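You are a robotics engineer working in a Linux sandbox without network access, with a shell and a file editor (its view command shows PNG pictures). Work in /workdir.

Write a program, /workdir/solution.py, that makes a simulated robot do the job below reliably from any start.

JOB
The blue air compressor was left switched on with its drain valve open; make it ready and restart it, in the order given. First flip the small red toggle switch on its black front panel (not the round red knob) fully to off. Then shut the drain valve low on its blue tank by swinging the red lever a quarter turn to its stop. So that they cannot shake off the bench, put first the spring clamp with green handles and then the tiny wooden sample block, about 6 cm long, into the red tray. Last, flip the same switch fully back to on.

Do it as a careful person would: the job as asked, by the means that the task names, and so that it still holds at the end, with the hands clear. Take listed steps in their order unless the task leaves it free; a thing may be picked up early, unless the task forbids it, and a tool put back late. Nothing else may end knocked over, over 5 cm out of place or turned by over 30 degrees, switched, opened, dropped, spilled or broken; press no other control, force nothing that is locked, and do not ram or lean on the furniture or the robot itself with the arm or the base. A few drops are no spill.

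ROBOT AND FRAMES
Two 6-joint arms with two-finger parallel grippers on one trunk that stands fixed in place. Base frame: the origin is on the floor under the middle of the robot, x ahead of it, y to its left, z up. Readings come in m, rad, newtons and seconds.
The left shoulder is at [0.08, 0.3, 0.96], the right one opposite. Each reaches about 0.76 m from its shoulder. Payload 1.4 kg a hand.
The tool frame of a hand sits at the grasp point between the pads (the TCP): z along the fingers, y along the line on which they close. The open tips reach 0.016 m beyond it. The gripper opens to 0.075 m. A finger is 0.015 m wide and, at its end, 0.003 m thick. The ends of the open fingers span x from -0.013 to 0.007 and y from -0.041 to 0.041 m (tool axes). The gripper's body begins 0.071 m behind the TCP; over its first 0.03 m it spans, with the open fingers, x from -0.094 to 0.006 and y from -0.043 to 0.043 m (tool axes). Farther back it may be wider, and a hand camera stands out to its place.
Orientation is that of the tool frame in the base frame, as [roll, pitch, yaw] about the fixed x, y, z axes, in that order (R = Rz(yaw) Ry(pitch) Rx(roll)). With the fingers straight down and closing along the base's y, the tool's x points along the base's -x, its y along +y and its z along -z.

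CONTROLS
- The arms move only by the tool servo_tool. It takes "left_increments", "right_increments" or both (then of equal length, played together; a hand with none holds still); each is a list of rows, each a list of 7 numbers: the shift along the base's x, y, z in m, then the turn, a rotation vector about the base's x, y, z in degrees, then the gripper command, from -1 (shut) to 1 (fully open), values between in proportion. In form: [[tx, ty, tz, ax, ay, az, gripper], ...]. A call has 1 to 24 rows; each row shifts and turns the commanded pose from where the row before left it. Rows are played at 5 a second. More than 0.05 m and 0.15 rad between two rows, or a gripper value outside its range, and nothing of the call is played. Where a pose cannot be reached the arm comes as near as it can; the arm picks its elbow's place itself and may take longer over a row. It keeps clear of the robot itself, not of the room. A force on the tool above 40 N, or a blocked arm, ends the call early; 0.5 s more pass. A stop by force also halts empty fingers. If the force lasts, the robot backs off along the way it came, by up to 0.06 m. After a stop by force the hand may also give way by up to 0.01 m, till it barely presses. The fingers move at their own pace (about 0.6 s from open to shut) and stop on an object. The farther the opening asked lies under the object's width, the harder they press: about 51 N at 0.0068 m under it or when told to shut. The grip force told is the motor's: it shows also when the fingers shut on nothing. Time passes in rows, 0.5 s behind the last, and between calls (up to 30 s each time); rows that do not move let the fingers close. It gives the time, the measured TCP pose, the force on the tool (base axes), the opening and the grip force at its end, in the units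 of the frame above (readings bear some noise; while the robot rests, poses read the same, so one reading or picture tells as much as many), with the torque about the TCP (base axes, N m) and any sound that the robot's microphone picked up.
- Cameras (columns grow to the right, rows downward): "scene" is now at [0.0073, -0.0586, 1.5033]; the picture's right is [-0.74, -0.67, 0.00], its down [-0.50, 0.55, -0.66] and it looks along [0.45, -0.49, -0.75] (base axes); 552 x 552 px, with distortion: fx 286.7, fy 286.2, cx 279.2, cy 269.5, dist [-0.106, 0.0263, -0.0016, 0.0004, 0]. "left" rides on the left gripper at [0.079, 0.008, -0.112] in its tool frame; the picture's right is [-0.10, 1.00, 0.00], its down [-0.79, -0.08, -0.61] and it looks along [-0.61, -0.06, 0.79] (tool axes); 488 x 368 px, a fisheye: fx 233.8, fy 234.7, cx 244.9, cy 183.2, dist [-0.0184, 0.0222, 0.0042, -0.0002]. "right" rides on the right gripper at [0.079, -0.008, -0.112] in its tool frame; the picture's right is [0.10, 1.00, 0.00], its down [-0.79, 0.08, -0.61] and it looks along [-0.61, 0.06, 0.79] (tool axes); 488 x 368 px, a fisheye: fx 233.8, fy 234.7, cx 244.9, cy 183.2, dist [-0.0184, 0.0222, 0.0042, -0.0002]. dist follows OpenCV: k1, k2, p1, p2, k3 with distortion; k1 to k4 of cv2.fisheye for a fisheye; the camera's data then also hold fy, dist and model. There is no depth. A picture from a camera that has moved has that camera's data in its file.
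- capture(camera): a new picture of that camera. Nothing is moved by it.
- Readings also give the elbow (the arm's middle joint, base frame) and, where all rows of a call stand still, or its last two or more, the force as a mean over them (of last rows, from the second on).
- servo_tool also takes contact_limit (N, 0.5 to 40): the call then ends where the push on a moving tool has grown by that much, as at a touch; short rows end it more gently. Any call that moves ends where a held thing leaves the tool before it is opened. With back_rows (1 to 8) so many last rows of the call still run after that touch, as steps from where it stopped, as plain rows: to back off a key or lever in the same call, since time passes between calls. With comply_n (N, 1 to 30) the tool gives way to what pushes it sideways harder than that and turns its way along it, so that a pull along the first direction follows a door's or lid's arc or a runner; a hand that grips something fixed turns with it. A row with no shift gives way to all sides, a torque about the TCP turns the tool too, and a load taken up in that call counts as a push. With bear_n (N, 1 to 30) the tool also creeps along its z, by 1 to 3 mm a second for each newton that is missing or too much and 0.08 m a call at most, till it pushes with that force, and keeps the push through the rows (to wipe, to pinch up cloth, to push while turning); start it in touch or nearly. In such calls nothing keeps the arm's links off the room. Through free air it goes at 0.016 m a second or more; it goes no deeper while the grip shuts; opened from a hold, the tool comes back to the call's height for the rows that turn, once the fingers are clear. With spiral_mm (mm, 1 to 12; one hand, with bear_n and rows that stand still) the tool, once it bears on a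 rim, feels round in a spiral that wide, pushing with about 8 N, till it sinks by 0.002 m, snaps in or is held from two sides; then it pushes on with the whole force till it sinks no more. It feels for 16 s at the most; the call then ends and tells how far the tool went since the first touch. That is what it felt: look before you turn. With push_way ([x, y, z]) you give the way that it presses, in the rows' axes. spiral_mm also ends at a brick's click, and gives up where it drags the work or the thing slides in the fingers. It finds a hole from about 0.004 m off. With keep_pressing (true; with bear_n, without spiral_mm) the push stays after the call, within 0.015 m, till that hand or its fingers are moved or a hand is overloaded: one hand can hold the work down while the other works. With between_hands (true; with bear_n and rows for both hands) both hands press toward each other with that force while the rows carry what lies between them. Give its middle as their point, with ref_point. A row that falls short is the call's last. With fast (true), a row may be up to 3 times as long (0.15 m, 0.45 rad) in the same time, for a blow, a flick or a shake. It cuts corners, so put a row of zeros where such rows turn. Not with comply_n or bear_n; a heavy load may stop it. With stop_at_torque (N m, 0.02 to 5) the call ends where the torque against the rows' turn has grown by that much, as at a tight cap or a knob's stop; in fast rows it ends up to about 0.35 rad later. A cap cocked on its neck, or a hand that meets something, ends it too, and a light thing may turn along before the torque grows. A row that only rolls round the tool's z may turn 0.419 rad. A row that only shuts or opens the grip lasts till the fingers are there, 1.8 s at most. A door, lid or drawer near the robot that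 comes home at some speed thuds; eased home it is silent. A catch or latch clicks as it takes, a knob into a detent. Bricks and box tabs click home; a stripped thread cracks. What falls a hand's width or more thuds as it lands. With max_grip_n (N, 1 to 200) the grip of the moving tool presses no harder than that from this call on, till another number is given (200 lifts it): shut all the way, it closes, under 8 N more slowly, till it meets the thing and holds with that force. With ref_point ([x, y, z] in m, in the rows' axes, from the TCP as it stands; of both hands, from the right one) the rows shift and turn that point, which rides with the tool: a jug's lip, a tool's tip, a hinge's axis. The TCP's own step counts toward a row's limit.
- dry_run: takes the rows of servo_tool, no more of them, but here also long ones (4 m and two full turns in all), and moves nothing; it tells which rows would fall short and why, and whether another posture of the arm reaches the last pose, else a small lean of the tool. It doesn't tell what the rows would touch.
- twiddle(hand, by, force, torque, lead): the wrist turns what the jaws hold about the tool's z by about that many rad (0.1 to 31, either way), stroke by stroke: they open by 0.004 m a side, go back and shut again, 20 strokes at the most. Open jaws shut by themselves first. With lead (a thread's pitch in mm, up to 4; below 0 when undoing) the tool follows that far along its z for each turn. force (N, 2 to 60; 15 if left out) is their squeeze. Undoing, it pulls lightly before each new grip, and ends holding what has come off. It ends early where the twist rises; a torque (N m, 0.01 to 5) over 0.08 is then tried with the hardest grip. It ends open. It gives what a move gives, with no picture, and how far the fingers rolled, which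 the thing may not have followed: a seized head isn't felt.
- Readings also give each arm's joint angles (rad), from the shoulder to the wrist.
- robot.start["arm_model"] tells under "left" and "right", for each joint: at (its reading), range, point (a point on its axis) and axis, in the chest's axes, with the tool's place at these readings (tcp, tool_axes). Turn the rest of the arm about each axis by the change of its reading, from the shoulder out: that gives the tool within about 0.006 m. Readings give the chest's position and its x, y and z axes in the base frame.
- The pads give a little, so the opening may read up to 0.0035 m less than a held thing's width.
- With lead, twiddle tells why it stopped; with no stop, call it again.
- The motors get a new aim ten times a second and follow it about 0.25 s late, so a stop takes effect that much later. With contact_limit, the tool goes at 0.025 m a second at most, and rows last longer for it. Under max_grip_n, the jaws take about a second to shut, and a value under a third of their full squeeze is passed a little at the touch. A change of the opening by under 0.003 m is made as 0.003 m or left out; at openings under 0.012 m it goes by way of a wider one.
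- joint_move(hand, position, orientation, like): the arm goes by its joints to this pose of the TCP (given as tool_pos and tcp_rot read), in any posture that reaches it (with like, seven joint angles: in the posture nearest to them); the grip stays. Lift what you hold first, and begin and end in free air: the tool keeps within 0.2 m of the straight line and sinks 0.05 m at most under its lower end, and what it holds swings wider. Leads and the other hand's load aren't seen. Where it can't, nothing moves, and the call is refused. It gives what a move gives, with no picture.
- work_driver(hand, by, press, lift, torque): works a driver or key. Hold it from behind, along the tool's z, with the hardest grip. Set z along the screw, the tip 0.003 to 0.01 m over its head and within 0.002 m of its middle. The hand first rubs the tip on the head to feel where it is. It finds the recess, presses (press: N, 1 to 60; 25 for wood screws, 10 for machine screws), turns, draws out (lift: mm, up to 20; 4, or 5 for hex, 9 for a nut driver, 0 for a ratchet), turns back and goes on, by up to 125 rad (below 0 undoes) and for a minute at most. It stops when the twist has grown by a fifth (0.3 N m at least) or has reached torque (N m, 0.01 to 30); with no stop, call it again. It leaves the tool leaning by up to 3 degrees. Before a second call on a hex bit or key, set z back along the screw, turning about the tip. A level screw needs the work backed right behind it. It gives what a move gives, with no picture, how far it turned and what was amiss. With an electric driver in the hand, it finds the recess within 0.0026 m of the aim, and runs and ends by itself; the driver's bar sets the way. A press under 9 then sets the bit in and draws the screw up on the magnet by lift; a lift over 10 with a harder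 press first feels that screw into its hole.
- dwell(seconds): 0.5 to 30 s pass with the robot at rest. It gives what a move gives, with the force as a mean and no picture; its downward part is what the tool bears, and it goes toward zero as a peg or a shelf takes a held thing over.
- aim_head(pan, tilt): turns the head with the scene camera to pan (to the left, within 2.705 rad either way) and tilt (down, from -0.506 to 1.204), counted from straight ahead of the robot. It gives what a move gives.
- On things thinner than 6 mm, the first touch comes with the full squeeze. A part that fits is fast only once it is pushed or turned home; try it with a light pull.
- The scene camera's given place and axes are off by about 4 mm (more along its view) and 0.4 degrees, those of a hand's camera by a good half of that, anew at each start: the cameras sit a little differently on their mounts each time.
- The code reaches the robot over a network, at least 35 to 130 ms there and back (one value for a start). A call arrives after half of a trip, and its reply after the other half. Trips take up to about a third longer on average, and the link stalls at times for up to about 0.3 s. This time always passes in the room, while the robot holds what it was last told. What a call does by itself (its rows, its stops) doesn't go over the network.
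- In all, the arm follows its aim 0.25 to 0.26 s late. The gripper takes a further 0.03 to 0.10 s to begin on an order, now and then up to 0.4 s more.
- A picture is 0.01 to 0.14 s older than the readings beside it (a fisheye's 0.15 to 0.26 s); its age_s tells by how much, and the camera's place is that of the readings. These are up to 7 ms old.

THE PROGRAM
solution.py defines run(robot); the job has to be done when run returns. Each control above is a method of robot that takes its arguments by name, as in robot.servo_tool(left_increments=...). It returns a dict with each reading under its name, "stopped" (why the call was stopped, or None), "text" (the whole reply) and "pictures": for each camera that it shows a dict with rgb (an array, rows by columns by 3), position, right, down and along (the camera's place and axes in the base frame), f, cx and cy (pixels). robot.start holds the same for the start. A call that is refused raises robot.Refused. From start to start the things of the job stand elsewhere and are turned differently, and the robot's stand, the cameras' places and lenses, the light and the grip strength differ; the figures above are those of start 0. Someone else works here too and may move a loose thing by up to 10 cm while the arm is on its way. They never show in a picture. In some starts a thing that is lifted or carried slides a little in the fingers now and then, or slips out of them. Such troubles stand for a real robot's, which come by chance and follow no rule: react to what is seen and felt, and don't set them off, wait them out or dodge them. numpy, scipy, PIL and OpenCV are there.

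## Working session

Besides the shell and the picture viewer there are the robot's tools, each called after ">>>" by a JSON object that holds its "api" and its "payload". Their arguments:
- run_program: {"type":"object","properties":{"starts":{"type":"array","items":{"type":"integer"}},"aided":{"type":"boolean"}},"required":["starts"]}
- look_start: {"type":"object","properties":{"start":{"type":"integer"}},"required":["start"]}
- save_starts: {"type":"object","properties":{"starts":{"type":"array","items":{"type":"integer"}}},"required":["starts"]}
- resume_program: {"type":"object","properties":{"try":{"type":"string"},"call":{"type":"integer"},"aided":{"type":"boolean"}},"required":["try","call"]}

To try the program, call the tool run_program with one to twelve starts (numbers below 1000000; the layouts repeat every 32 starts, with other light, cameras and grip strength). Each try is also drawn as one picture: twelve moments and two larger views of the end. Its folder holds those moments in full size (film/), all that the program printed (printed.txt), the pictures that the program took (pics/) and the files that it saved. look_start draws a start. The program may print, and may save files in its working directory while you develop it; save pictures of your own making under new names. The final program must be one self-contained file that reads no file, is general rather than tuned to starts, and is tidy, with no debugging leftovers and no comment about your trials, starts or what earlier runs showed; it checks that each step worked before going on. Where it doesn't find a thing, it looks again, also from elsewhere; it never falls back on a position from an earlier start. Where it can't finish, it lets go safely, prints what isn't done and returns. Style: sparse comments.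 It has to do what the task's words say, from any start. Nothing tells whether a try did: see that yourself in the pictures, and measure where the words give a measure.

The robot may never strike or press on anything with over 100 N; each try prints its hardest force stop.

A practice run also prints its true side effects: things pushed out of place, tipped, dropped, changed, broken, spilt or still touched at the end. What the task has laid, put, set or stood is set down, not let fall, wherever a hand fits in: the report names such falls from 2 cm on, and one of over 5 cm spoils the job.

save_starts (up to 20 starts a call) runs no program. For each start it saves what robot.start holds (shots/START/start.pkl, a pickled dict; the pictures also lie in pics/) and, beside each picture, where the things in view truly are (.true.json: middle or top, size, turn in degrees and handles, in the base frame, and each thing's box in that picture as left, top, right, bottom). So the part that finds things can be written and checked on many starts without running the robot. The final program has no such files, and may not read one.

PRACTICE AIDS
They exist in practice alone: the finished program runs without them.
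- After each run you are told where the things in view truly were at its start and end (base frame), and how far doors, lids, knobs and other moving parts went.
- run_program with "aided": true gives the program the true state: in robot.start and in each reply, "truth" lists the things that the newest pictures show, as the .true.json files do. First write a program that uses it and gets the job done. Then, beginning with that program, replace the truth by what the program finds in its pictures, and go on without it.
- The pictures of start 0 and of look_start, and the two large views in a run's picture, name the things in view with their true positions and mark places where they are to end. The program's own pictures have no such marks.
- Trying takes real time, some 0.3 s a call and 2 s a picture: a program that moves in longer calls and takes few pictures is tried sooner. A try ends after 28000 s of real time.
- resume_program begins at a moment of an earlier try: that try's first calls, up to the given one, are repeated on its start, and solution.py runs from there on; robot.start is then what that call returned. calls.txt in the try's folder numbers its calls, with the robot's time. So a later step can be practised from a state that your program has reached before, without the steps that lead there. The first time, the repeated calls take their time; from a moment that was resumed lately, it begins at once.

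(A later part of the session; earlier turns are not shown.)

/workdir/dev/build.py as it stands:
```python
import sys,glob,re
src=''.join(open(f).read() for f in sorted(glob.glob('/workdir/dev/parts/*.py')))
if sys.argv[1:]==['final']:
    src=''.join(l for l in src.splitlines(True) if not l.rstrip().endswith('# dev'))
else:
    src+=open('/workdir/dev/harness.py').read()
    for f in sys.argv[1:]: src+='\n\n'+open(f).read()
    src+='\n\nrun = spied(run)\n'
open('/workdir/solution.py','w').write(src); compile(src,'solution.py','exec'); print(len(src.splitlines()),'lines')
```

```bash
cd /workdir; for s in 1110 1031 1036 1041; do echo == $s; grep -h "panel\|stroke\|TROUBLE\|BLOCKED\|STOPPED" runs/054_start$s/trace.txt | cut -c1-190; done
```

```text
== 1110
[ 10  18.3] stroke switch left from 24: cost 0.96 ypr [  0.   2. -90.] sw 0 lead 22 turn 17 open 0.036 gaps [ 3. 35. 63.]
[ 13  36.9] panel left [  4.  12.   3.  52. -31.  53.] dp [  2.   8. -24.] angles [19.6 87.8] true 23.9 90.0 [0.9 1.  1.  0.9 0.  0.5 0.7] [0.5 1. ]
[ 16  39.6] panel left [  2.  10.   4.  58. -34.  52.] dp [  3.   7. -25.] angles [25.7 88.7] true 23.9 90.0 [1.  1.  0.9 1.  0.  0.8 0.7] [1. 1.]
[ 33  59.1] panel left [  5.  10.   5.  59. -32.  49.] dp [  4.   8. -25.] angles [-23.   87.4] true -24.0 90.0 [1.  1.  1.  1.  0.  0.5 0.7] [1. 1.]
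[ 33  59.1] stroke valve left from 87: cost 4.18 ypr [ -10.   10. -100.] sw 0 lead 79 turn 46 open 0.072 gaps [ 4. 10. 11.]
[ 36  64.5] panel left [  6.   1.  -1.  83. -17.  51.] dp [  0.   7. -23.] angles [-23.8  89.6] true -24.0 90.0 [1.  1.  0.9 1.  0.9 0.7 0.7] [1. 1.]
[ 39  66.8] panel left [  5.  -1.  -1.  86. -17.  48.] dp [  0.   6. -22.] angles [-26.6  89. ] true -24.0 90.0 [1.  1.  0.9 0.7 0.8 0.9 0.7] [1. 1.]
[ 58  89.1] panel left [  5.  -1.   1.  86. -19.  48.] dp [  0.   6. -23.] angles [-23.2  55.2] true -24.0 55.7 [1.  1.  0.9 1.  0.9 0.7 0.7] [1. 1.]
[ 58  89.1] stroke valve left from 55: cost 3.00 ypr [ -15.   12. -100.] sw 0 lead 48 turn 46 open 0.068 gaps [ 3. 11. 13.]
[ 61  94.8] panel left [  5.  -1.   1.  81. -18.  50.] dp [ -0.   6. -22.] angles [-22.9  55.5] true -24.0 55.7 [1.  1.  0.9 1.  1.  0.7 0.7] [1. 1.]
[ 65  98.2] panel left [  4.   0.   4.  83. -20.  48.] dp [ -1.   6. -24.] angles [-27.1  55.1] true -24.0 55.7 [1.  1.  0.9 0.7 0.8 0.8 0.7] [1. 1.]
[ 88 123.5] panel left [  4.  -3.   3.  91. -20.  50.] dp [ -1.   6. -23.] angles [-22.9  -0.6] true -24.0 -0.0 [1.  1.  0.9 1.  1.  0.7 0.7] [1.  0.9]
[184 326.7] stroke switch left from -23: cost 0.79 ypr [ -0.  -4. -90.] sw 0 lead 19 turn 23 open 0.036 gaps [  3.  59. 104.]
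[189 340.8] panel left [  4.  -2.   4.  84. -27.  45.] dp [  4.   6. -23.] angles [-21.6  -0.3] true -24.0 -0.0 [1.  1.  0.9 1.  0.  0.1 0.7] [1. 1.]
[192 343.1] panel left [  2.   1.   7.  72. -26.  48.] dp [  4.   5. -23.] angles [-21.   0.] true -24.0 -0.0 [1.  1.  1.  1.  0.  0.6 0.6] [1. 1.]
[210 363.0] panel left [  5.  -1.   5.  78. -27.  46.] dp [  4.   7. -23.] angles [29.1  0.4] true 24.0 -0.0 [1.  1.  0.9 1.  0.  0.2 0.7] [1. 1.]
== 1031
[ 11  22.8] stroke switch left from 24: cost 0.96 ypr [  0.   2. -90.] sw 0 lead 22 turn 17 open 0.036 gaps [ 3. 32. 64.]
[ 14  40.7] panel left [ 1. 10. -3. 39. -3.  3.] dp [  0.   2. -14.] angles [29.7 87.7] true 23.9 90.0 [1.  1.  0.9 1.  0.  0.6 0.7] [0.7 1. ]
[ 17  43.2] panel left [-0.  8. -3. 42. -4.  2.] dp [  1.   1. -14.] angles [28.3 88.1] true 23.9 90.0 [1.  1.  0.9 1.  0.  0.7 0.7] [1. 1.]
[ 34  63.2] panel left [ 2.  9.  0. 38. -5.  5.] dp [ -0.   2. -15.] angles [-25.9  88.5] true -24.0 90.0 [1.  1.  1.  1.  0.  0.7 0.7] [1. 1.]
[ 34  63.2] stroke valve left from 89: cost 4.45 ypr [  -5.   12. -106.] sw 1 lead 73 turn 57 open 0.072 gaps [ 3. 10.  8.]
[ 37  69.8] panel left [ 2.  6.  1. 40. 10.  5.] dp [ -1.  -1. -14.] angles [-23.9  89.5] true -24.0 90.0 [0.8 1.  0.9 0.9 1.  0.5 0.6] [1. 1.]
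[ 40  72.3] panel left [ 1.  2.  0. 52. 10.  3.] dp [ -1.  -2. -14.] angles [-26.4  90.5] true -24.0 90.0 [1.  1.  1.  0.6 0.9 0.8 0.5] [1. 1.]
[ 62  98.6] panel left [ 0.  2.  1. 46. 11.  4.] dp [ -1.  -3. -13.] angles [-23.8  36.8] true -24.0 36.4 [0.9 1.  0.9 0.9 1.  0.6 0.6] [1. 1.]
[ 62  98.6] stroke valve left from 37: cost 2.07 ypr [ -10.   12. -106.] sw 1 lead 23 turn 52 open 0.052 gaps [ 4.  8. 10.]
[ 65 103.4] panel left [ 0.  6.  3. 36. 11.  7.] dp [ -1.  -3. -14.] angles [-24.   36.6] true -24.0 36.4 [0.9 1.  0.9 1.  1.  0.6 0.6] [1. 1.]
[ 68 106.0] panel left [-1.  2.  3. 47.  9.  1.] dp [ -1.  -3. -14.] angles [-27.3  35.4] true -24.0 36.4 [1.  1.  1.  0.6 0.9 0.8 0.6] [1. 1.]
[ 84 124.6] panel left [ 1.  1.  2. 48.  5.  2.] dp [ -2.  -1. -13.] angles [-24.5  -0.1] true -24.0 -0.0 [0.9 1.  0.9 1.  1.  0.6 0.6] [1. 1.]
[160 278.1] stroke switch left from -24: cost 0.96 ypr [ -0.  -2. -90.] sw 0 lead 22 turn 17 open 0.036 gaps [  3.  62. 113.]
[163 285.7] panel left [-1.  4.  2. 39. -1.  7.] dp [  1.  -0. -13.] angles [-23.3   0.6] true -24.0 -0.0 [1.  1.  0.9 1.  0.  0.6 0.7] [1. 1.]
[167 289.2] panel left [ 0.  5.  3. 41. -7.  9.] dp [ -0.   1. -15.] angles [-24.2   0.6] true -24.0 -0.0 [1.  1.  0.9 1.  0.  0.3 0.7] [1. 1.]
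[184 309.2] panel left [ 1.  4.  3. 36. -6.  8.] dp [ -0.   2. -13.] angles [28.5  0.6] true 24.0 -0.0 [1.  1.  0.9 1.  0.  0.7 0.7] [1. 1.]
== 1036
[  9  20.2] stroke switch left from 24: cost 0.96 ypr [  0.   2. -90.] sw 0 lead 22 turn 17 open 0.036 gaps [ 3. 32. 64.]
[ 12  38.4] panel left [  5.   9.  -0.  13.  -4. -34.] dp [-1.  4. -7.] angles [28.4 88.3] true 23.9 90.0 [1.  1.  1.  1.  0.  0.6 0.6] [1. 1.]
[ 15  40.8] panel left [  4.   7.  -1.  16.  -3. -35.] dp [-1.  3. -6.] angles [29.1 87.7] true 23.9 90.0 [1.  1.  0.9 1.  0.  0.7 0.5] [1. 1.]
[ 32  59.3] panel left [  6.   8.   1.  13.  -5. -33.] dp [-1.  4. -7.] angles [-26.3  88.5] true -24.0 90.0 [1.  1.  1.  1.  0.  0.6 0.6] [1. 1.]
[ 32  59.3] stroke valve left from 89: cost 4.57 ypr [ -10.   10. -100.] sw 0 lead 80 turn 46 open 0.072 gaps [ 4. 10. 11.]
[ 35  65.3] panel left [  5.   7.   6.   9.  18. -30.] dp [-1. -1. -7.] angles [-26.4  89.7] true -24.0 90.0 [0.8 1.  0.9 0.9 0.9 0.6 0.5] [1. 1.]
[ 38  67.6] panel left [  4.   2.   4.  28.  16. -31.] dp [-2. -1. -8.] angles [-29.1  89.7] true -24.0 90.0 [0.9 1.  0.9 0.6 0.9 0.9 0.4] [1. 1.]
[ 58  90.7] panel left [  4.   3.   4.  21.  14. -29.] dp [-1. -1. -7.] angles [-25.6  54.4] true -24.0 55.1 [0.9 1.  0.9 0.9 0.9 0.6 0.5] [1. 1.]
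[ 58  90.7] stroke valve left from 54: cost 3.09 ypr [ -10.   12. -106.] sw 1 lead 40 turn 57 open 0.064 gaps [3. 9. 8.]
[ 61  96.2] panel left [  4.   4.   5.  22.  12. -34.] dp [-2.  0. -8.] angles [-24.6  54. ] true -24.0 55.1 [0.9 1.  0.9 0.9 1.  0.6 0.5] [1. 1.]
[ 64  98.6] panel left [  3.   5.   4.  18.   9. -34.] dp [-1. -0. -8.] angles [-25.2  53.2] true -24.0 55.1 [1.  1.  0.9 0.7 0.9 0.8 0.5] [1. 1.]
[ 80 116.3] panel left [  2.   2.   2.  23.   6. -32.] dp [-1. -0. -7.] angles [-26.8  -1.9] true -24.0 -0.0 [0.9 1.  1.  0.9 1.  0.6 0.6] [1.  0.9]
[154 267.5] stroke switch left from -24: cost 0.96 ypr [  0.  -2. -90.] sw 0 lead 22 turn 17 open 0.036 gaps [  3.  62. 113.]
[157 274.8] panel left [  1.   4.  -1.  20.  -2. -27.] dp [ 0.  1. -6.] angles [-23.4   0.5] true -24.0 -0.0 [1.  1.  0.9 1.  0.  0.6 0.6] [1. 1.]
[161 278.1] panel left [  4.   6.   2.  17. -13. -27.] dp [-2.  4. -7.] angles [-24.    0.1] true -24.0 -0.0 [1.  1.  1.  1.  0.  0.3 0.5] [1. 1.]
[182 301.3] panel left [  2.   6.   2.  12.  -8. -34.] dp [-1.  3. -6.] angles [29.9  1.1] true 24.0 -0.0 [1.  1.  1.  1.  0.  0.6 0.6] [1. 1.]
== 1041
[  9  21.1] stroke switch left from 24: cost 1.06 ypr [  0.  -2. -90.] sw 0 lead 26 turn 11 open 0.036 gaps [ 3. 30. 74.]
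[ 12  40.0] panel left [ -1.  -0.  11.  49.  -4. -16.] dp [ -1.  -1. -16.] angles [27.1 89.4] true 23.9 90.0 [1.  1.  1.  1.  0.  0.6 0.8] [1. 1.]
[ 15  42.8] panel left [ -2.  -2.   9.  55.  -4. -19.] dp [  0.  -1. -16.] angles [26.7 89.3] true 23.9 90.0 [1.  1.  0.9 1.  0.  0.8 0.7] [1. 1.]
[ 31  61.7] panel left [ -0.   0.   9.  56.  -5. -22.] dp [ -1.   0. -17.] angles [-26.8  87.9] true -24.0 90.0 [1.  1.  0.9 1.  0.  0.5 0.7] [1. 1.]
[ 31  61.7] stroke valve left from 88: cost 4.35 ypr [ -10.   10. -100.] sw 0 lead 80 turn 40 open 0.072 gaps [ 4. 13. 11.]
[ 34  68.5] panel left [  0.  -2.   7.  62.  15. -22.] dp [ -1.  -4. -15.] angles [-25.5  88.1] true -24.0 90.0 [1.  1.  0.9 0.9 1.  0.7 0.7] [1. 1.]
[ 37  71.1] panel left [  2.  -3.   5.  70.  12. -19.] dp [ -2.  -3. -15.] angles [-28.4  88.9] true -24.0 90.0 [0.9 1.  1.  0.7 0.9 0.8 0.6] [1. 1.]
[ 55  93.3] panel left [ -1.  -2.   6.  66.  14. -19.] dp [ -1.  -5. -15.] angles [-26.1  52.2] true -24.0 53.9 [1.  1.  0.9 0.9 0.9 0.8 0.7] [1. 1.]
[ 55  93.3] stroke valve left from 52: cost 2.73 ypr [ -15.   10. -100.] sw 0 lead 45 turn 40 open 0.068 gaps [ 4. 11. 10.]
[ 58  98.9] panel left [ -0.  -2.   6.  66.  14. -21.] dp [ -1.  -5. -14.] angles [-26.5  52.6] true -24.0 53.9 [1.  1.  0.9 0.9 0.9 0.7 0.7] [1. 1.]
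[ 61 101.5] panel left [  2.  -1.   6.  64.  10. -22.] dp [ -2.  -3. -14.] angles [-28.6  51.7] true -24.0 53.9 [0.9 1.  0.9 0.7 0.9 0.8 0.6] [1. 1.]
[ 77 121.2] panel left [ -1.  -4.   4.  70.  10. -21.] dp [ -1.  -4. -14.] angles [-26.   -1.7] true -24.0 -0.0 [1.  1.  1.  0.9 0.9 0.7 0.7] [1.  0.9]
[154 305.9] stroke switch left from -24: cost 0.96 ypr [ -0.  -2. -90.] sw 0 lead 22 turn 17 open 0.036 gaps [  3.  62. 113.]
[158 318.3] panel left [ -3.  -3.   4.  67.  -1. -19.] dp [  1.  -1. -15.] angles [-23.3  -0.4] true -24.0 -0.0 [1.  1.  1.  1.  0.  0.2 0.7] [1. 1.]
[161 320.9] panel left [ -3.  -1.   6.  61.  -6. -17.] dp [  0.  -0. -16.] angles [-23.3  -0.2] true -24.0 -0.0 [1.  1.  1.  1.  0.  0.6 0.7] [1. 1.]
[178 341.0] panel left [ -1.  -0.   6.  58.  -7. -20.] dp [ -0.   1. -16.] angles [28.5 -0.5] true 24.0 -0.0 [1.  1.  0.9 1.  0.  0.5 0.8] [1. 1.]
```

```bash
cd /workdir; python dev/build.py final; cp solution.py dev/final_v5.py; rm -rf dev/parts_v33; cp -r dev/parts dev/parts_v33; grep -n "trace\|snap(\|# dev\|truth\|open(\|pickle\|import" solution.py; python -m pyflakes solution.py 2>&1 | head; awk 'length>135' solution.py | wc -l; diff dev/final_v4.py solution.py
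```

```text
1670 lines
2:import copy
3:import itertools
4:from typing import NamedTuple
6:import cv2
7:import numpy as np
8:from scipy.optimize import least_squares
9:from scipy.spatial import ConvexHull
10:from scipy.spatial.transform import Rotation
python3.13: No module named pyflakes
0
641c641
<         self.error, self.grip = np.zeros(6), 1.0
---
>         self.error, self.error_at_panel, self.grip = np.zeros(6), np.zeros(6), 1.0
1107c1107
<         doubt = np.r_[arm.DOUBT, 0.006, 0.006, 0.02, 0.4, 0.4]
---
>         doubt = np.r_[arm.DOUBT, [0.006 if arm in self.seen_from else 0.012] * 2, 0.02, 0.4, 0.4]
1112,1113c1112,1114
<         def fit(marks):
<             x = refine(model, np.r_[arm.measured(views, marks), guess[6:]], guess, doubt, (12, 8, 6, 4))
---
>         def fit(marks, farther):
>             x = np.r_[guess[:6], guess[6:8] * (1 + farther / np.hypot(*guess[6:8])), guess[8:]]
>             x = refine(model, np.r_[arm.measured(views, model(x)[1][marks]), x[6:]], guess, doubt, (12, 8, 6, 4))
1119,1122c1120,1124
<         shape = model(guess)[1]
<         for marks in (shape[2:], shape, shape[:5]):
<             x, clear, sight = fit(marks)
<             if clear.sum() > 3.3:
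---
>         fits = []  # the head camera is least sure of how far off the compressor stands
>         for trial in itertools.product((np.s_[2:], np.s_[:], np.s_[:5]), (0.0, -0.025, 0.025)):
>             fits.append(fit(*trial))
>             x, clear, sight = max(fits, key=lambda entry: entry[1].sum())
>             if clear.sum() > 4.6:
1129c1131
<         self.seen_from[arm] = x[6:9]
---
>         self.seen_from[arm], arm.error_at_panel = x[6:9], x[:6]
1131a1134,1140
>     def recall_panel(self, arm):
>         """Goes back to what was last measured in front of the panel, by this arm if it has been there."""
>         if arm in self.seen_from:
>             arm.error = arm.error_at_panel
>         if self.seen_from:
>             self.shift_to(self.seen_from[max(self.seen_from, key=lambda witness: witness is arm)])
> 
1239c1248
<             for back in (0.0, 0.03, -0.02):
---
>             for back, up in ((0.0, 0.0), (0.03, 0.0), (0.03, 0.03), (0.015, 0.015)):
1241c1250
<                     arm.go(joints(STAND_OFF + back)[0])
---
>                     arm.go(arm.raised(joints(STAND_OFF + back)[0], np.array(up)))
1246a1256
>         world.recall_panel(arm)
1248c1258,1259
<         arm.travel(joints(STAND_OFF)[0], world.poses)
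---
>         unseen = control is SWITCH and not world.seen_from  # by the head camera alone, the paddle may be nearer than thought
>         arm.travel(joints(STAND_OFF + 0.02 * unseen)[0], world.poses)
```

>>> {"api": "run_program", "payload": {"starts": [1112,1113,1114,1115,1116,1117,1118,1119,1120,1121,1122,1123]}}

```text
start 1112: the program ran to its end; ended at 357 s after 208 calls; force stops 0; side effects: none; picture: runs/055_start1112/film.png
truly, at the start (base frame, m): compressor switch middle [0.731, -0.07, 1.064], turned to 24.0 degrees (shut -24.0, open 24.0); tank drain valve middle [0.737, -0.04, 0.951], turned to 90.0 degrees (shut 0.0, open 90.0); spring clamp middle [0.447, 0.057, 0.89], turned 43.0 degrees; reject tray middle [0.558, -0.195, 0.91], turned 90.0 degrees; oak sample middle [0.418, -0.096, 0.889], turned 26.0 degrees; vise screw middle [0.251, 0.518, 0.888], turned to 3547.5 degrees (shut 0.0, open 7200.0); newel block middle [0.53, 0.25, 0.924], turned -10.0 degrees; brad nailer middle [0.537, -0.445, 0.906], turned 90.0 degrees; vise jaw middle [0.32, 0.55, 0.955], slid to 0.0493 (shut 0.0, open 0.1); nailer magazine middle [0.56, -0.351, 0.904], slid to 0.0 (shut 0.0, open 0.11); pulls drawer middle [0.564, -0.273, 0.761], slid to 0.0 (shut 0.0, open 0.328); hinges drawer middle [0.564, 0.343, 0.761], slid to 0.0 (shut 0.0, open 0.328); spring clamp handle middle [0.48, 0.034, 0.89], turned to -0.0 degrees (shut 0.0, open 38.0)
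truly, at the end (base frame, m): compressor switch middle [0.731, -0.07, 1.064], turned to 24.0 degrees (shut -24.0, open 24.0); tank drain valve middle [0.737, -0.06, 0.932], turned to 1.3 degrees (shut 0.0, open 90.0); spring clamp middle [0.59, -0.174, 0.894], turned -61.0 degrees; reject tray middle [0.558, -0.195, 0.91], turned 90.0 degrees; oak sample middle [0.528, -0.254, 0.893], turned 0.0 degrees; vise jaw middle [0.32, 0.55, 0.955], slid to 0.0493 (shut 0.0, open 0.1); vise screw middle [0.251, 0.518, 0.888], turned to 3547.5 degrees (shut 0.0, open 7200.0); nailer trigger middle [0.494, -0.465, 0.906], slid to -0.0 (shut 0.0, open 0.006); brad nailer middle [0.537, -0.445, 0.906], turned 90.0 degrees; nailer safety nose middle [0.44, -0.342, 0.906], slid to -0.0 (shut 0.0, open 0.006); newel block middle [0.53, 0.25, 0.924], turned -10.0 degrees; nailer magazine middle [0.56, -0.351, 0.904], slid to 0.0 (shut 0.0, open 0.11); niche back middle [0.43, -0.8, 0.886], turned -93.0 degrees; nailer magazine catch middle [0.625, -0.336, 0.906], turned to -0.0 degrees (shut 0.0, open 14.0)
truly, parts that move: compressor switch turns from -24 (shut) to 24 (open) degrees: 24 at the start, -24 to 24 on the way, 24 at the end; tank drain valve turns from 0 (shut) to 90 (open) degrees: 90 at the start, 1.3 to 90 on the way, 1.3 at the end; vise screw turns from 0 (shut) to 7200 (open) degrees: 3547.5 at the start, 3547.5 to 3547.5 on the way, 3547.5 at the end; vise jaw slides from 0 (shut) to 100 (open) mm: 49.3 at the start, 49.3 to 49.3 on the way, 49.3 at the end; nailer magazine slides from 0 (shut) to 110 (open) mm: 0 at the start, 0 to 0 on the way, 0 at the end; pulls drawer slides from 0 (shut) to 328 (open) mm: 0 at the start, 0 to 0 on the way, 0 at the end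; hinges drawer slides from 0 (shut) to 328 (open) mm: 0 at the start, 0 to 0 on the way, 0 at the end; spring clamp handle turns from 0 (shut) to 38 (open) degrees: -0 at the start, -0 to -0 on the way, -0 at the end
Done: switch off
Done: drain valve shut
Done: clamp into the tray
Done: block into the tray
Done: switch on

start 1113: the program ran to its end; ended at 340 s after 200 calls; force stops 0; side effects: none; picture: runs/055_start1113/film.png
truly, at the start (base frame, m): compressor switch middle [0.731, 0.03, 1.064], turned to 24.0 degrees (shut -24.0, open 24.0); tank drain valve middle [0.737, 0.06, 0.951], turned to 90.0 degrees (shut 0.0, open 90.0); spring clamp middle [0.499, 0.142, 0.89], turned -26.0 degrees; reject tray middle [0.558, -0.095, 0.91], turned 90.0 degrees; oak sample middle [0.356, 0.04, 0.889], turned 118.0 degrees; nailer safety nose middle [0.44, -0.242, 0.906], slid to -0.0 (shut 0.0, open 0.006); brad nailer middle [0.537, -0.345, 0.906], turned 90.0 degrees; newel block middle [0.53, 0.35, 0.924], turned -10.0 degrees; nailer magazine middle [0.56, -0.251, 0.904], slid to 0.0 (shut 0.0, open 0.11); spring clamp handle middle [0.489, 0.103, 0.89], turned to -0.0 degrees (shut 0.0, open 38.0); pulls drawer middle [0.564, -0.173, 0.761], slid to 0.0 (shut 0.0, open 0.328); hinges drawer middle [0.564, 0.443, 0.761], slid to 0.0 (shut 0.0, open 0.328); nailer magazine catch middle [0.625, -0.236, 0.906], turned to -0.0 degrees (shut 0.0, open 14.0); niche back middle [0.43, -0.7, 0.886], turned -93.0 degrees
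truly, at the end (base frame, m): compressor switch middle [0.731, 0.03, 1.064], turned to 24.0 degrees (shut -24.0, open 24.0); tank drain valve middle [0.738, 0.04, 0.931], turned to -0.0 degrees (shut 0.0, open 90.0); spring clamp middle [0.608, -0.095, 0.894], turned -90.0 degrees; reject tray middle [0.558, -0.095, 0.91], turned 90.0 degrees; oak sample middle [0.515, -0.139, 0.893], turned 90.0 degrees; vise jaw middle [0.32, 0.65, 0.955], slid to 0.0493 (shut 0.0, open 0.1); vise screw middle [0.251, 0.618, 0.888], turned to 3547.5 degrees (shut 0.0, open 7200.0); nailer trigger middle [0.494, -0.365, 0.906], slid to -0.0 (shut 0.0, open 0.006); brad nailer middle [0.537, -0.345, 0.906], turned 90.0 degrees; nailer safety nose middle [0.44, -0.242, 0.906], slid to -0.0 (shut 0.0, open 0.006); niche back middle [0.43, -0.7, 0.886], turned -93.0 degrees; newel block middle [0.53, 0.35, 0.924], turned -10.0 degrees; nailer magazine middle [0.56, -0.251, 0.904], slid to 0.0 (shut 0.0, open 0.11); staple gun lever middle [0.631, -0.754, 1.004], turned to -0.0 degrees (shut 0.0, open 24.0); nailer magazine catch middle [0.625, -0.236, 0.906], turned to -0.0 degrees (shut 0.0, open 14.0)
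truly, parts that move: compressor switch turns from -24 (shut) to 24 (open) degrees: 24 at the start, -24 to 24 on the way, 24 at the end; tank drain valve turns from 0 (shut) to 90 (open) degrees: 90 at the start, -0 to 90 on the way, -0 at the end; nailer safety nose slides from 0 (shut) to 6 (open) mm: -0 at the start, -0 to -0 on the way, -0 at the end; nailer magazine slides from 0 (shut) to 110 (open) mm: 0 at the start, 0 to 0 on the way, 0 at the end; spring clamp handle turns from 0 (shut) to 38 (open) degrees: -0 at the start, -0 to -0 on the way, -0 at the end; pulls drawer slides from 0 (shut) to 328 (open) mm: 0 at the start, 0 to 0 on the way, 0 at the end; hinges drawer slides from 0 (shut) to 328 (open) mm: 0 at the start, 0 to 0 on the way, 0 at the end; nailer magazine catch turns from 0 (shut) to 14 (open) degrees: -0 at the start, -0 to -0 on the way, -0 at the end
Done: switch off
Done: drain valve shut
Done: clamp into the tray
Done: block into the tray
Done: switch on

start 1114: the program ran to its end; ended at 363 s after 201 calls; force stops 0; side effects: none; picture: runs/055_start1114/film.png
truly, at the start (base frame, m): compressor switch middle [0.731, 0.13, 1.064], turned to 24.0 degrees (shut -24.0, open 24.0); tank drain valve middle [0.737, 0.16, 0.951], turned to 90.0 degrees (shut 0.0, open 90.0); spring clamp middle [0.446, 0.373, 0.89], turned -5.0 degrees; reject tray middle [0.558, 0.005, 0.91], turned 90.0 degrees; oak sample middle [0.524, 0.211, 0.889], turned 58.0 degrees; spring clamp handle middle [0.451, 0.333, 0.89], turned to -0.0 degrees (shut 0.0, open 38.0); nailer trigger middle [0.494, -0.265, 0.906], slid to -0.0 (shut 0.0, open 0.006); brad nailer middle [0.537, -0.245, 0.906], turned 90.0 degrees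; nailer safety nose middle [0.44, -0.142, 0.906], slid to -0.0 (shut 0.0, open 0.006); newel block middle [0.53, 0.45, 0.924], turned -10.0 degrees; nailer magazine middle [0.56, -0.151, 0.904], slid to 0.0 (shut 0.0, open 0.11); niche back middle [0.43, -0.6, 0.886], turned -93.0 degrees; nailer magazine catch middle [0.625, -0.136, 0.906], turned to -0.0 degrees (shut 0.0, open 14.0); pulls drawer middle [0.564, -0.073, 0.761], slid to 0.0 (shut 0.0, open 0.328); hinges drawer middle [0.564, 0.543, 0.761], slid to 0.0 (shut 0.0, open 0.328)
truly, at the end (base frame, m): compressor switch middle [0.731, 0.13, 1.064], turned to 24.0 degrees (shut -24.0, open 24.0); tank drain valve middle [0.738, 0.14, 0.931], turned to -0.0 degrees (shut 0.0, open 90.0); spring clamp middle [0.553, 0.018, 0.894], turned 89.0 degrees; reject tray middle [0.558, 0.005, 0.91], turned 90.0 degrees; oak sample middle [0.515, 0.06, 0.893], turned 90.0 degrees; vise jaw middle [0.32, 0.75, 0.955], slid to 0.0493 (shut 0.0, open 0.1); vise screw middle [0.251, 0.718, 0.888], turned to 3547.5 degrees (shut 0.0, open 7200.0); niche back middle [0.43, -0.6, 0.886], turned -93.0 degrees; brad nailer middle [0.537, -0.245, 0.906], turned 90.0 degrees; staple gun lever middle [0.631, -0.654, 1.004], turned to -0.0 degrees (shut 0.0, open 24.0); nailer trigger middle [0.494, -0.265, 0.906], slid to -0.0 (shut 0.0, open 0.006); newel block middle [0.53, 0.45, 0.924], turned -10.0 degrees; staple gun middle [0.63, -0.658, 0.927], turned -100.0 degrees; nailer safety nose middle [0.44, -0.142, 0.906], slid to -0.0 (shut 0.0, open 0.006)
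truly, parts that move: compressor switch turns from -24 (shut) to 24 (open) degrees: 24 at the start, -24 to 24 on the way, 24 at the end; tank drain valve turns from 0 (shut) to 90 (open) degrees: 90 at the start, -0 to 90 on the way, -0 at the end; spring clamp handle turns from 0 (shut) to 38 (open) degrees: -0 at the start, -0 to -0 on the way, -0 at the end; nailer trigger slides from 0 (shut) to 6 (open) mm: -0 at the start, -0 to -0 on the way, -0 at the end; nailer safety nose slides from 0 (shut) to 6 (open) mm: -0 at the start, -0 to -0 on the way, -0 at the end; nailer magazine slides from 0 (shut) to 110 (open) mm: 0 at the start, 0 to 0 on the way, 0 at the end; nailer magazine catch turns from 0 (shut) to 14 (open) degrees: -0 at the start, -0 to -0 on the way, -0 at the end; pulls drawer slides from 0 (shut) to 328 (open) mm: 0 at the start, 0 to 0 on the way, 0 at the end
Done: switch off
Done: drain valve shut
Done: clamp into the tray
Done: block into the tray
Done: switch on

start 1115: the program ran to its end; ended at 383 s after 209 calls; force stops 0; side effects: none; picture: runs/055_start1115/film.png
truly, at the start (base frame, m): compressor switch middle [0.731, -0.07, 1.064], turned to 24.0 degrees (shut -24.0, open 24.0); tank drain valve middle [0.737, -0.04, 0.951], turned to 90.0 degrees (shut 0.0, open 90.0); spring clamp middle [0.547, 0.1, 0.89], turned 41.0 degrees; reject tray middle [0.558, -0.195, 0.91], turned 90.0 degrees; oak sample middle [0.419, -0.149, 0.889], turned 173.0 degrees; vise screw middle [0.251, 0.518, 0.888], turned to 3547.5 degrees (shut 0.0, open 7200.0); newel block middle [0.53, 0.25, 0.924], turned -10.0 degrees; brad nailer middle [0.537, -0.445, 0.906], turned 90.0 degrees; vise jaw middle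 [0.32, 0.55, 0.955], slid to 0.0493 (shut 0.0, open 0.1); nailer magazine middle [0.56, -0.351, 0.904], slid to 0.0 (shut 0.0, open 0.11); pulls drawer middle [0.564, -0.273, 0.761], slid to 0.0 (shut 0.0, open 0.328); hinges drawer middle [0.564, 0.343, 0.761], slid to 0.0 (shut 0.0, open 0.328); spring clamp handle middle [0.58, 0.076, 0.89], turned to -0.0 degrees (shut 0.0, open 38.0)
truly, at the end (base frame, m): compressor switch middle [0.731, -0.07, 1.064], turned to 24.0 degrees (shut -24.0, open 24.0); tank drain valve middle [0.738, -0.06, 0.932], turned to 0.4 degrees (shut 0.0, open 90.0); spring clamp middle [0.601, -0.181, 0.894], turned -76.0 degrees; reject tray middle [0.558, -0.195, 0.91], turned 90.0 degrees; oak sample middle [0.528, -0.249, 0.893], turned -90.0 degrees; vise jaw middle [0.32, 0.55, 0.955], slid to 0.0493 (shut 0.0, open 0.1); vise screw middle [0.251, 0.518, 0.888], turned to 3547.5 degrees (shut 0.0, open 7200.0); nailer trigger middle [0.494, -0.465, 0.906], slid to -0.0 (shut 0.0, open 0.006); brad nailer middle [0.537, -0.445, 0.906], turned 90.0 degrees; nailer safety nose middle [0.44, -0.342, 0.906], slid to -0.0 (shut 0.0, open 0.006); nailer magazine middle [0.56, -0.351, 0.904], slid to 0.0 (shut 0.0, open 0.11); newel block middle [0.53, 0.25, 0.924], turned -10.0 degrees; niche back middle [0.43, -0.8, 0.886], turned -93.0 degrees; nailer magazine catch middle [0.625, -0.336, 0.906], turned to -0.0 degrees (shut 0.0, open 14.0)
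truly, parts that move: compressor switch turns from -24 (shut) to 24 (open) degrees: 24 at the start, -24 to 24 on the way, 24 at the end; tank drain valve turns from 0 (shut) to 90 (open) degrees: 90 at the start, 0.4 to 90 on the way, 0.4 at the end; vise screw turns from 0 (shut) to 7200 (open) degrees: 3547.5 at the start, 3547.5 to 3547.5 on the way, 3547.5 at the end; vise jaw slides from 0 (shut) to 100 (open) mm: 49.3 at the start, 49.3 to 49.3 on the way, 49.3 at the end; nailer magazine slides from 0 (shut) to 110 (open) mm: 0 at the start, 0 to 0 on the way, 0 at the end; pulls drawer slides from 0 (shut) to 328 (open) mm: 0 at the start, 0 to 0 on the way, 0 at the end; hinges drawer slides from 0 (shut) to 328 (open) mm: 0 at the start, 0 to 0 on the way, 0 at the end; spring clamp handle turns from 0 (shut) to 38 (open) degrees: -0 at the start, -0 to -0 on the way, -0 at the end
Done: switch off
Done: drain valve shut
Done: clamp into the tray
Done: block into the tray
Done: switch on

start 1116: the program ran to its end; ended at 449 s after 242 calls; force stops 0; side effects: none; picture: runs/055_start1116/film.png
truly, at the start (base frame, m): compressor switch middle [0.731, 0.03, 1.064], turned to 24.0 degrees (shut -24.0, open 24.0); tank drain valve middle [0.737, 0.06, 0.951], turned to 90.0 degrees (shut 0.0, open 90.0); spring clamp middle [0.556, 0.155, 0.89], turned -62.0 degrees; reject tray middle [0.558, -0.095, 0.91], turned 90.0 degrees; oak sample middle [0.37, -0.037, 0.889], turned -44.0 degrees; nailer safety nose middle [0.44, -0.242, 0.906], slid to -0.0 (shut 0.0, open 0.006); nailer trigger middle [0.494, -0.365, 0.906], slid to -0.0 (shut 0.0, open 0.006); brad nailer middle [0.537, -0.345, 0.906], turned 90.0 degrees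; newel block middle [0.53, 0.35, 0.924], turned -10.0 degrees; nailer magazine middle [0.56, -0.251, 0.904], slid to 0.0 (shut 0.0, open 0.11); spring clamp handle middle [0.525, 0.129, 0.89], turned to -0.0 degrees (shut 0.0, open 38.0); pulls drawer middle [0.564, -0.173, 0.761], slid to 0.0 (shut 0.0, open 0.328); hinges drawer middle [0.564, 0.443, 0.761], slid to 0.0 (shut 0.0, open 0.328); nailer magazine catch middle [0.625, -0.236, 0.906], turned to -0.0 degrees (shut 0.0, open 14.0); niche back middle [0.43, -0.7, 0.886], turned -93.0 degrees
truly, at the end (base frame, m): compressor switch middle [0.731, 0.03, 1.064], turned to 24.0 degrees (shut -24.0, open 24.0); tank drain valve middle [0.738, 0.04, 0.931], turned to -0.0 degrees (shut 0.0, open 90.0); spring clamp middle [0.604, -0.092, 0.894], turned -90.0 degrees; reject tray middle [0.558, -0.095, 0.91], turned 90.0 degrees; oak sample middle [0.522, -0.13, 0.893], turned -90.0 degrees; vise jaw middle [0.32, 0.65, 0.955], slid to 0.0493 (shut 0.0, open 0.1); vise screw middle [0.251, 0.618, 0.888], turned to 3547.5 degrees (shut 0.0, open 7200.0); nailer trigger middle [0.494, -0.365, 0.906], slid to -0.0 (shut 0.0, open 0.006); brad nailer middle [0.537, -0.345, 0.906], turned 90.0 degrees; nailer safety nose middle [0.44, -0.242, 0.906], slid to -0.0 (shut 0.0, open 0.006); niche back middle [0.43, -0.7, 0.886], turned -93.0 degrees; newel block middle [0.53, 0.35, 0.924], turned -10.0 degrees; nailer magazine middle [0.56, -0.251, 0.904], slid to 0.0 (shut 0.0, open 0.11); staple gun lever middle [0.631, -0.754, 1.004], turned to -0.0 degrees (shut 0.0, open 24.0); nailer magazine catch middle [0.625, -0.236, 0.906], turned to -0.0 degrees (shut 0.0, open 14.0)
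truly, parts that move: compressor switch turns from -24 (shut) to 24 (open) degrees: 24 at the start, -24 to 24 on the way, 24 at the end; tank drain valve turns from 0 (shut) to 90 (open) degrees: 90 at the start, -0 to 90 on the way, -0 at the end; nailer safety nose slides from 0 (shut) to 6 (open) mm: -0 at the start, -0 to -0 on the way, -0 at the end; nailer trigger slides from 0 (shut) to 6 (open) mm: -0 at the start, -0 to -0 on the way, -0 at the end; nailer magazine slides from 0 (shut) to 110 (open) mm: 0 at the start, 0 to 0 on the way, 0 at the end; spring clamp handle turns from 0 (shut) to 38 (open) degrees: -0 at the start, -0 to -0 on the way, -0 at the end; pulls drawer slides from 0 (shut) to 328 (open) mm: 0 at the start, 0 to 0 on the way, 0 at the end; hinges drawer slides from 0 (shut) to 328 (open) mm: 0 at the start, 0 to 0 on the way, 0 at the end
Done: switch off
Done: drain valve shut
Done: clamp into the tray
Done: block into the tray
Done: switch on

start 1117: the program ran to its end; ended at 397 s after 226 calls; force stops 0; side effects: none; picture: runs/055_start1117/film.png
truly, at the start (base frame, m): compressor switch middle [0.731, 0.13, 1.064], turned to 24.0 degrees (shut -24.0, open 24.0); tank drain valve middle [0.737, 0.16, 0.951], turned to 90.0 degrees (shut 0.0, open 90.0); spring clamp middle [0.545, 0.279, 0.89], turned 81.0 degrees; reject tray middle [0.558, 0.005, 0.91], turned 90.0 degrees; oak sample middle [0.36, 0.147, 0.889], turned 70.0 degrees; nailer trigger middle [0.494, -0.265, 0.906], slid to -0.0 (shut 0.0, open 0.006); brad nailer middle [0.537, -0.245, 0.906], turned 90.0 degrees; nailer safety nose middle [0.44, -0.142, 0.906], slid to -0.0 (shut 0.0, open 0.006); newel block middle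 [0.53, 0.45, 0.924], turned -10.0 degrees; spring clamp handle middle [0.586, 0.281, 0.89], turned to -0.0 degrees (shut 0.0, open 38.0); nailer magazine middle [0.56, -0.151, 0.904], slid to 0.0 (shut 0.0, open 0.11); niche back middle [0.43, -0.6, 0.886], turned -93.0 degrees; nailer magazine catch middle [0.625, -0.136, 0.906], turned to -0.0 degrees (shut 0.0, open 14.0); pulls drawer middle [0.564, -0.073, 0.761], slid to 0.0 (shut 0.0, open 0.328); hinges drawer middle [0.564, 0.543, 0.761], slid to 0.0 (shut 0.0, open 0.328)
truly, at the end (base frame, m): compressor switch middle [0.731, 0.13, 1.064], turned to 24.0 degrees (shut -24.0, open 24.0); tank drain valve middle [0.738, 0.14, 0.931], turned to -0.0 degrees (shut 0.0, open 90.0); spring clamp middle [0.552, 0.018, 0.894], turned 89.0 degrees; reject tray middle [0.558, 0.005, 0.91], turned 90.0 degrees; oak sample middle [0.509, 0.059, 0.893], turned 90.0 degrees; vise jaw middle [0.32, 0.75, 0.955], slid to 0.0493 (shut 0.0, open 0.1); vise screw middle [0.251, 0.718, 0.888], turned to 3547.5 degrees (shut 0.0, open 7200.0); niche back middle [0.43, -0.6, 0.886], turned -93.0 degrees; staple gun lever middle [0.631, -0.654, 1.004], turned to -0.0 degrees (shut 0.0, open 24.0); brad nailer middle [0.537, -0.245, 0.906], turned 90.0 degrees; nailer trigger middle [0.494, -0.265, 0.906], slid to -0.0 (shut 0.0, open 0.006); newel block middle [0.53, 0.45, 0.924], turned -10.0 degrees; staple gun middle [0.63, -0.658, 0.927], turned -100.0 degrees
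truly, parts that move: compressor switch turns from -24 (shut) to 24 (open) degrees: 24 at the start, -24 to 24 on the way, 24 at the end; tank drain valve turns from 0 (shut) to 90 (open) degrees: 90 at the start, -0 to 90 on the way, -0 at the end; nailer trigger slides from 0 (shut) to 6 (open) mm: -0 at the start, -0 to -0 on the way, -0 at the end; nailer safety nose slides from 0 (shut) to 6 (open) mm: -0 at the start, -0 to -0 on the way, -0 at the end; spring clamp handle turns from 0 (shut) to 38 (open) degrees: -0 at the start, -0 to -0 on the way, -0 at the end; nailer magazine slides from 0 (shut) to 110 (open) mm: 0 at the start, 0 to 0 on the way, 0 at the end; nailer magazine catch turns from 0 (shut) to 14 (open) degrees: -0 at the start, -0 to -0 on the way, -0 at the end; pulls drawer slides from 0 (shut) to 328 (open) mm: 0 at the start, 0 to 0 on the way, 0 at the end
Done: switch off
Done: drain valve shut
Trying again: the fingers missed the clamp
Done: clamp into the tray
Done: block into the tray
Done: switch on

start 1118: the program ran to its end; ended at 364 s after 204 calls; force stops 0; side effects: none; picture: runs/055_start1118/film.png
truly, at the start (base frame, m): compressor switch middle [0.731, -0.02, 1.064], turned to 24.0 degrees (shut -24.0, open 24.0); tank drain valve middle [0.737, 0.01, 0.951], turned to 90.0 degrees (shut 0.0, open 90.0); spring clamp middle [0.557, 0.177, 0.89], turned -26.0 degrees; reject tray middle [0.545, -0.132, 0.91], turned 98.0 degrees; oak sample middle [0.405, -0.158, 0.889], turned 73.0 degrees; nailer safety nose middle [0.44, -0.292, 0.906], slid to -0.0 (shut 0.0, open 0.006); brad nailer middle [0.537, -0.395, 0.906], turned 90.0 degrees; newel block middle [0.53, 0.3, 0.924],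 turned -10.0 degrees; nailer magazine middle [0.56, -0.301, 0.904], slid to 0.0 (shut 0.0, open 0.11); vise screw middle [0.251, 0.568, 0.888], turned to 3547.5 degrees (shut 0.0, open 7200.0); spring clamp handle middle [0.547, 0.138, 0.89], turned to -0.0 degrees (shut 0.0, open 38.0); pulls drawer middle [0.564, -0.223, 0.761], slid to 0.0 (shut 0.0, open 0.328); hinges drawer middle [0.564, 0.393, 0.761], slid to 0.0 (shut 0.0, open 0.328); vise jaw middle [0.32, 0.6, 0.955], slid to 0.0493 (shut 0.0, open 0.1); nailer magazine catch middle [0.625, -0.286, 0.906], turned to -0.0 degrees (shut 0.0, open 14.0)
truly, at the end (base frame, m): compressor switch middle [0.731, -0.02, 1.064], turned to 24.0 degrees (shut -24.0, open 24.0); tank drain valve middle [0.738, -0.01, 0.931], turned to -0.0 degrees (shut 0.0, open 90.0); spring clamp middle [0.586, -0.109, 0.894], turned -68.0 degrees; reject tray middle [0.545, -0.132, 0.91], turned 98.0 degrees; oak sample middle [0.522, -0.188, 0.893], turned 97.0 degrees; vise jaw middle [0.32, 0.6, 0.955], slid to 0.0493 (shut 0.0, open 0.1); vise screw middle [0.251, 0.568, 0.888], turned to 3547.5 degrees (shut 0.0, open 7200.0); nailer trigger middle [0.494, -0.415, 0.906], slid to -0.0 (shut 0.0, open 0.006); brad nailer middle [0.537, -0.395, 0.906], turned 90.0 degrees; nailer safety nose middle [0.44, -0.292, 0.906], slid to -0.0 (shut 0.0, open 0.006); nailer magazine middle [0.56, -0.301, 0.904], slid to 0.0 (shut 0.0, open 0.11); newel block middle [0.53, 0.3, 0.924], turned -10.0 degrees; niche back middle [0.43, -0.75, 0.886], turned -93.0 degrees; nailer magazine catch middle [0.625, -0.286, 0.906], turned to -0.0 degrees (shut 0.0, open 14.0)
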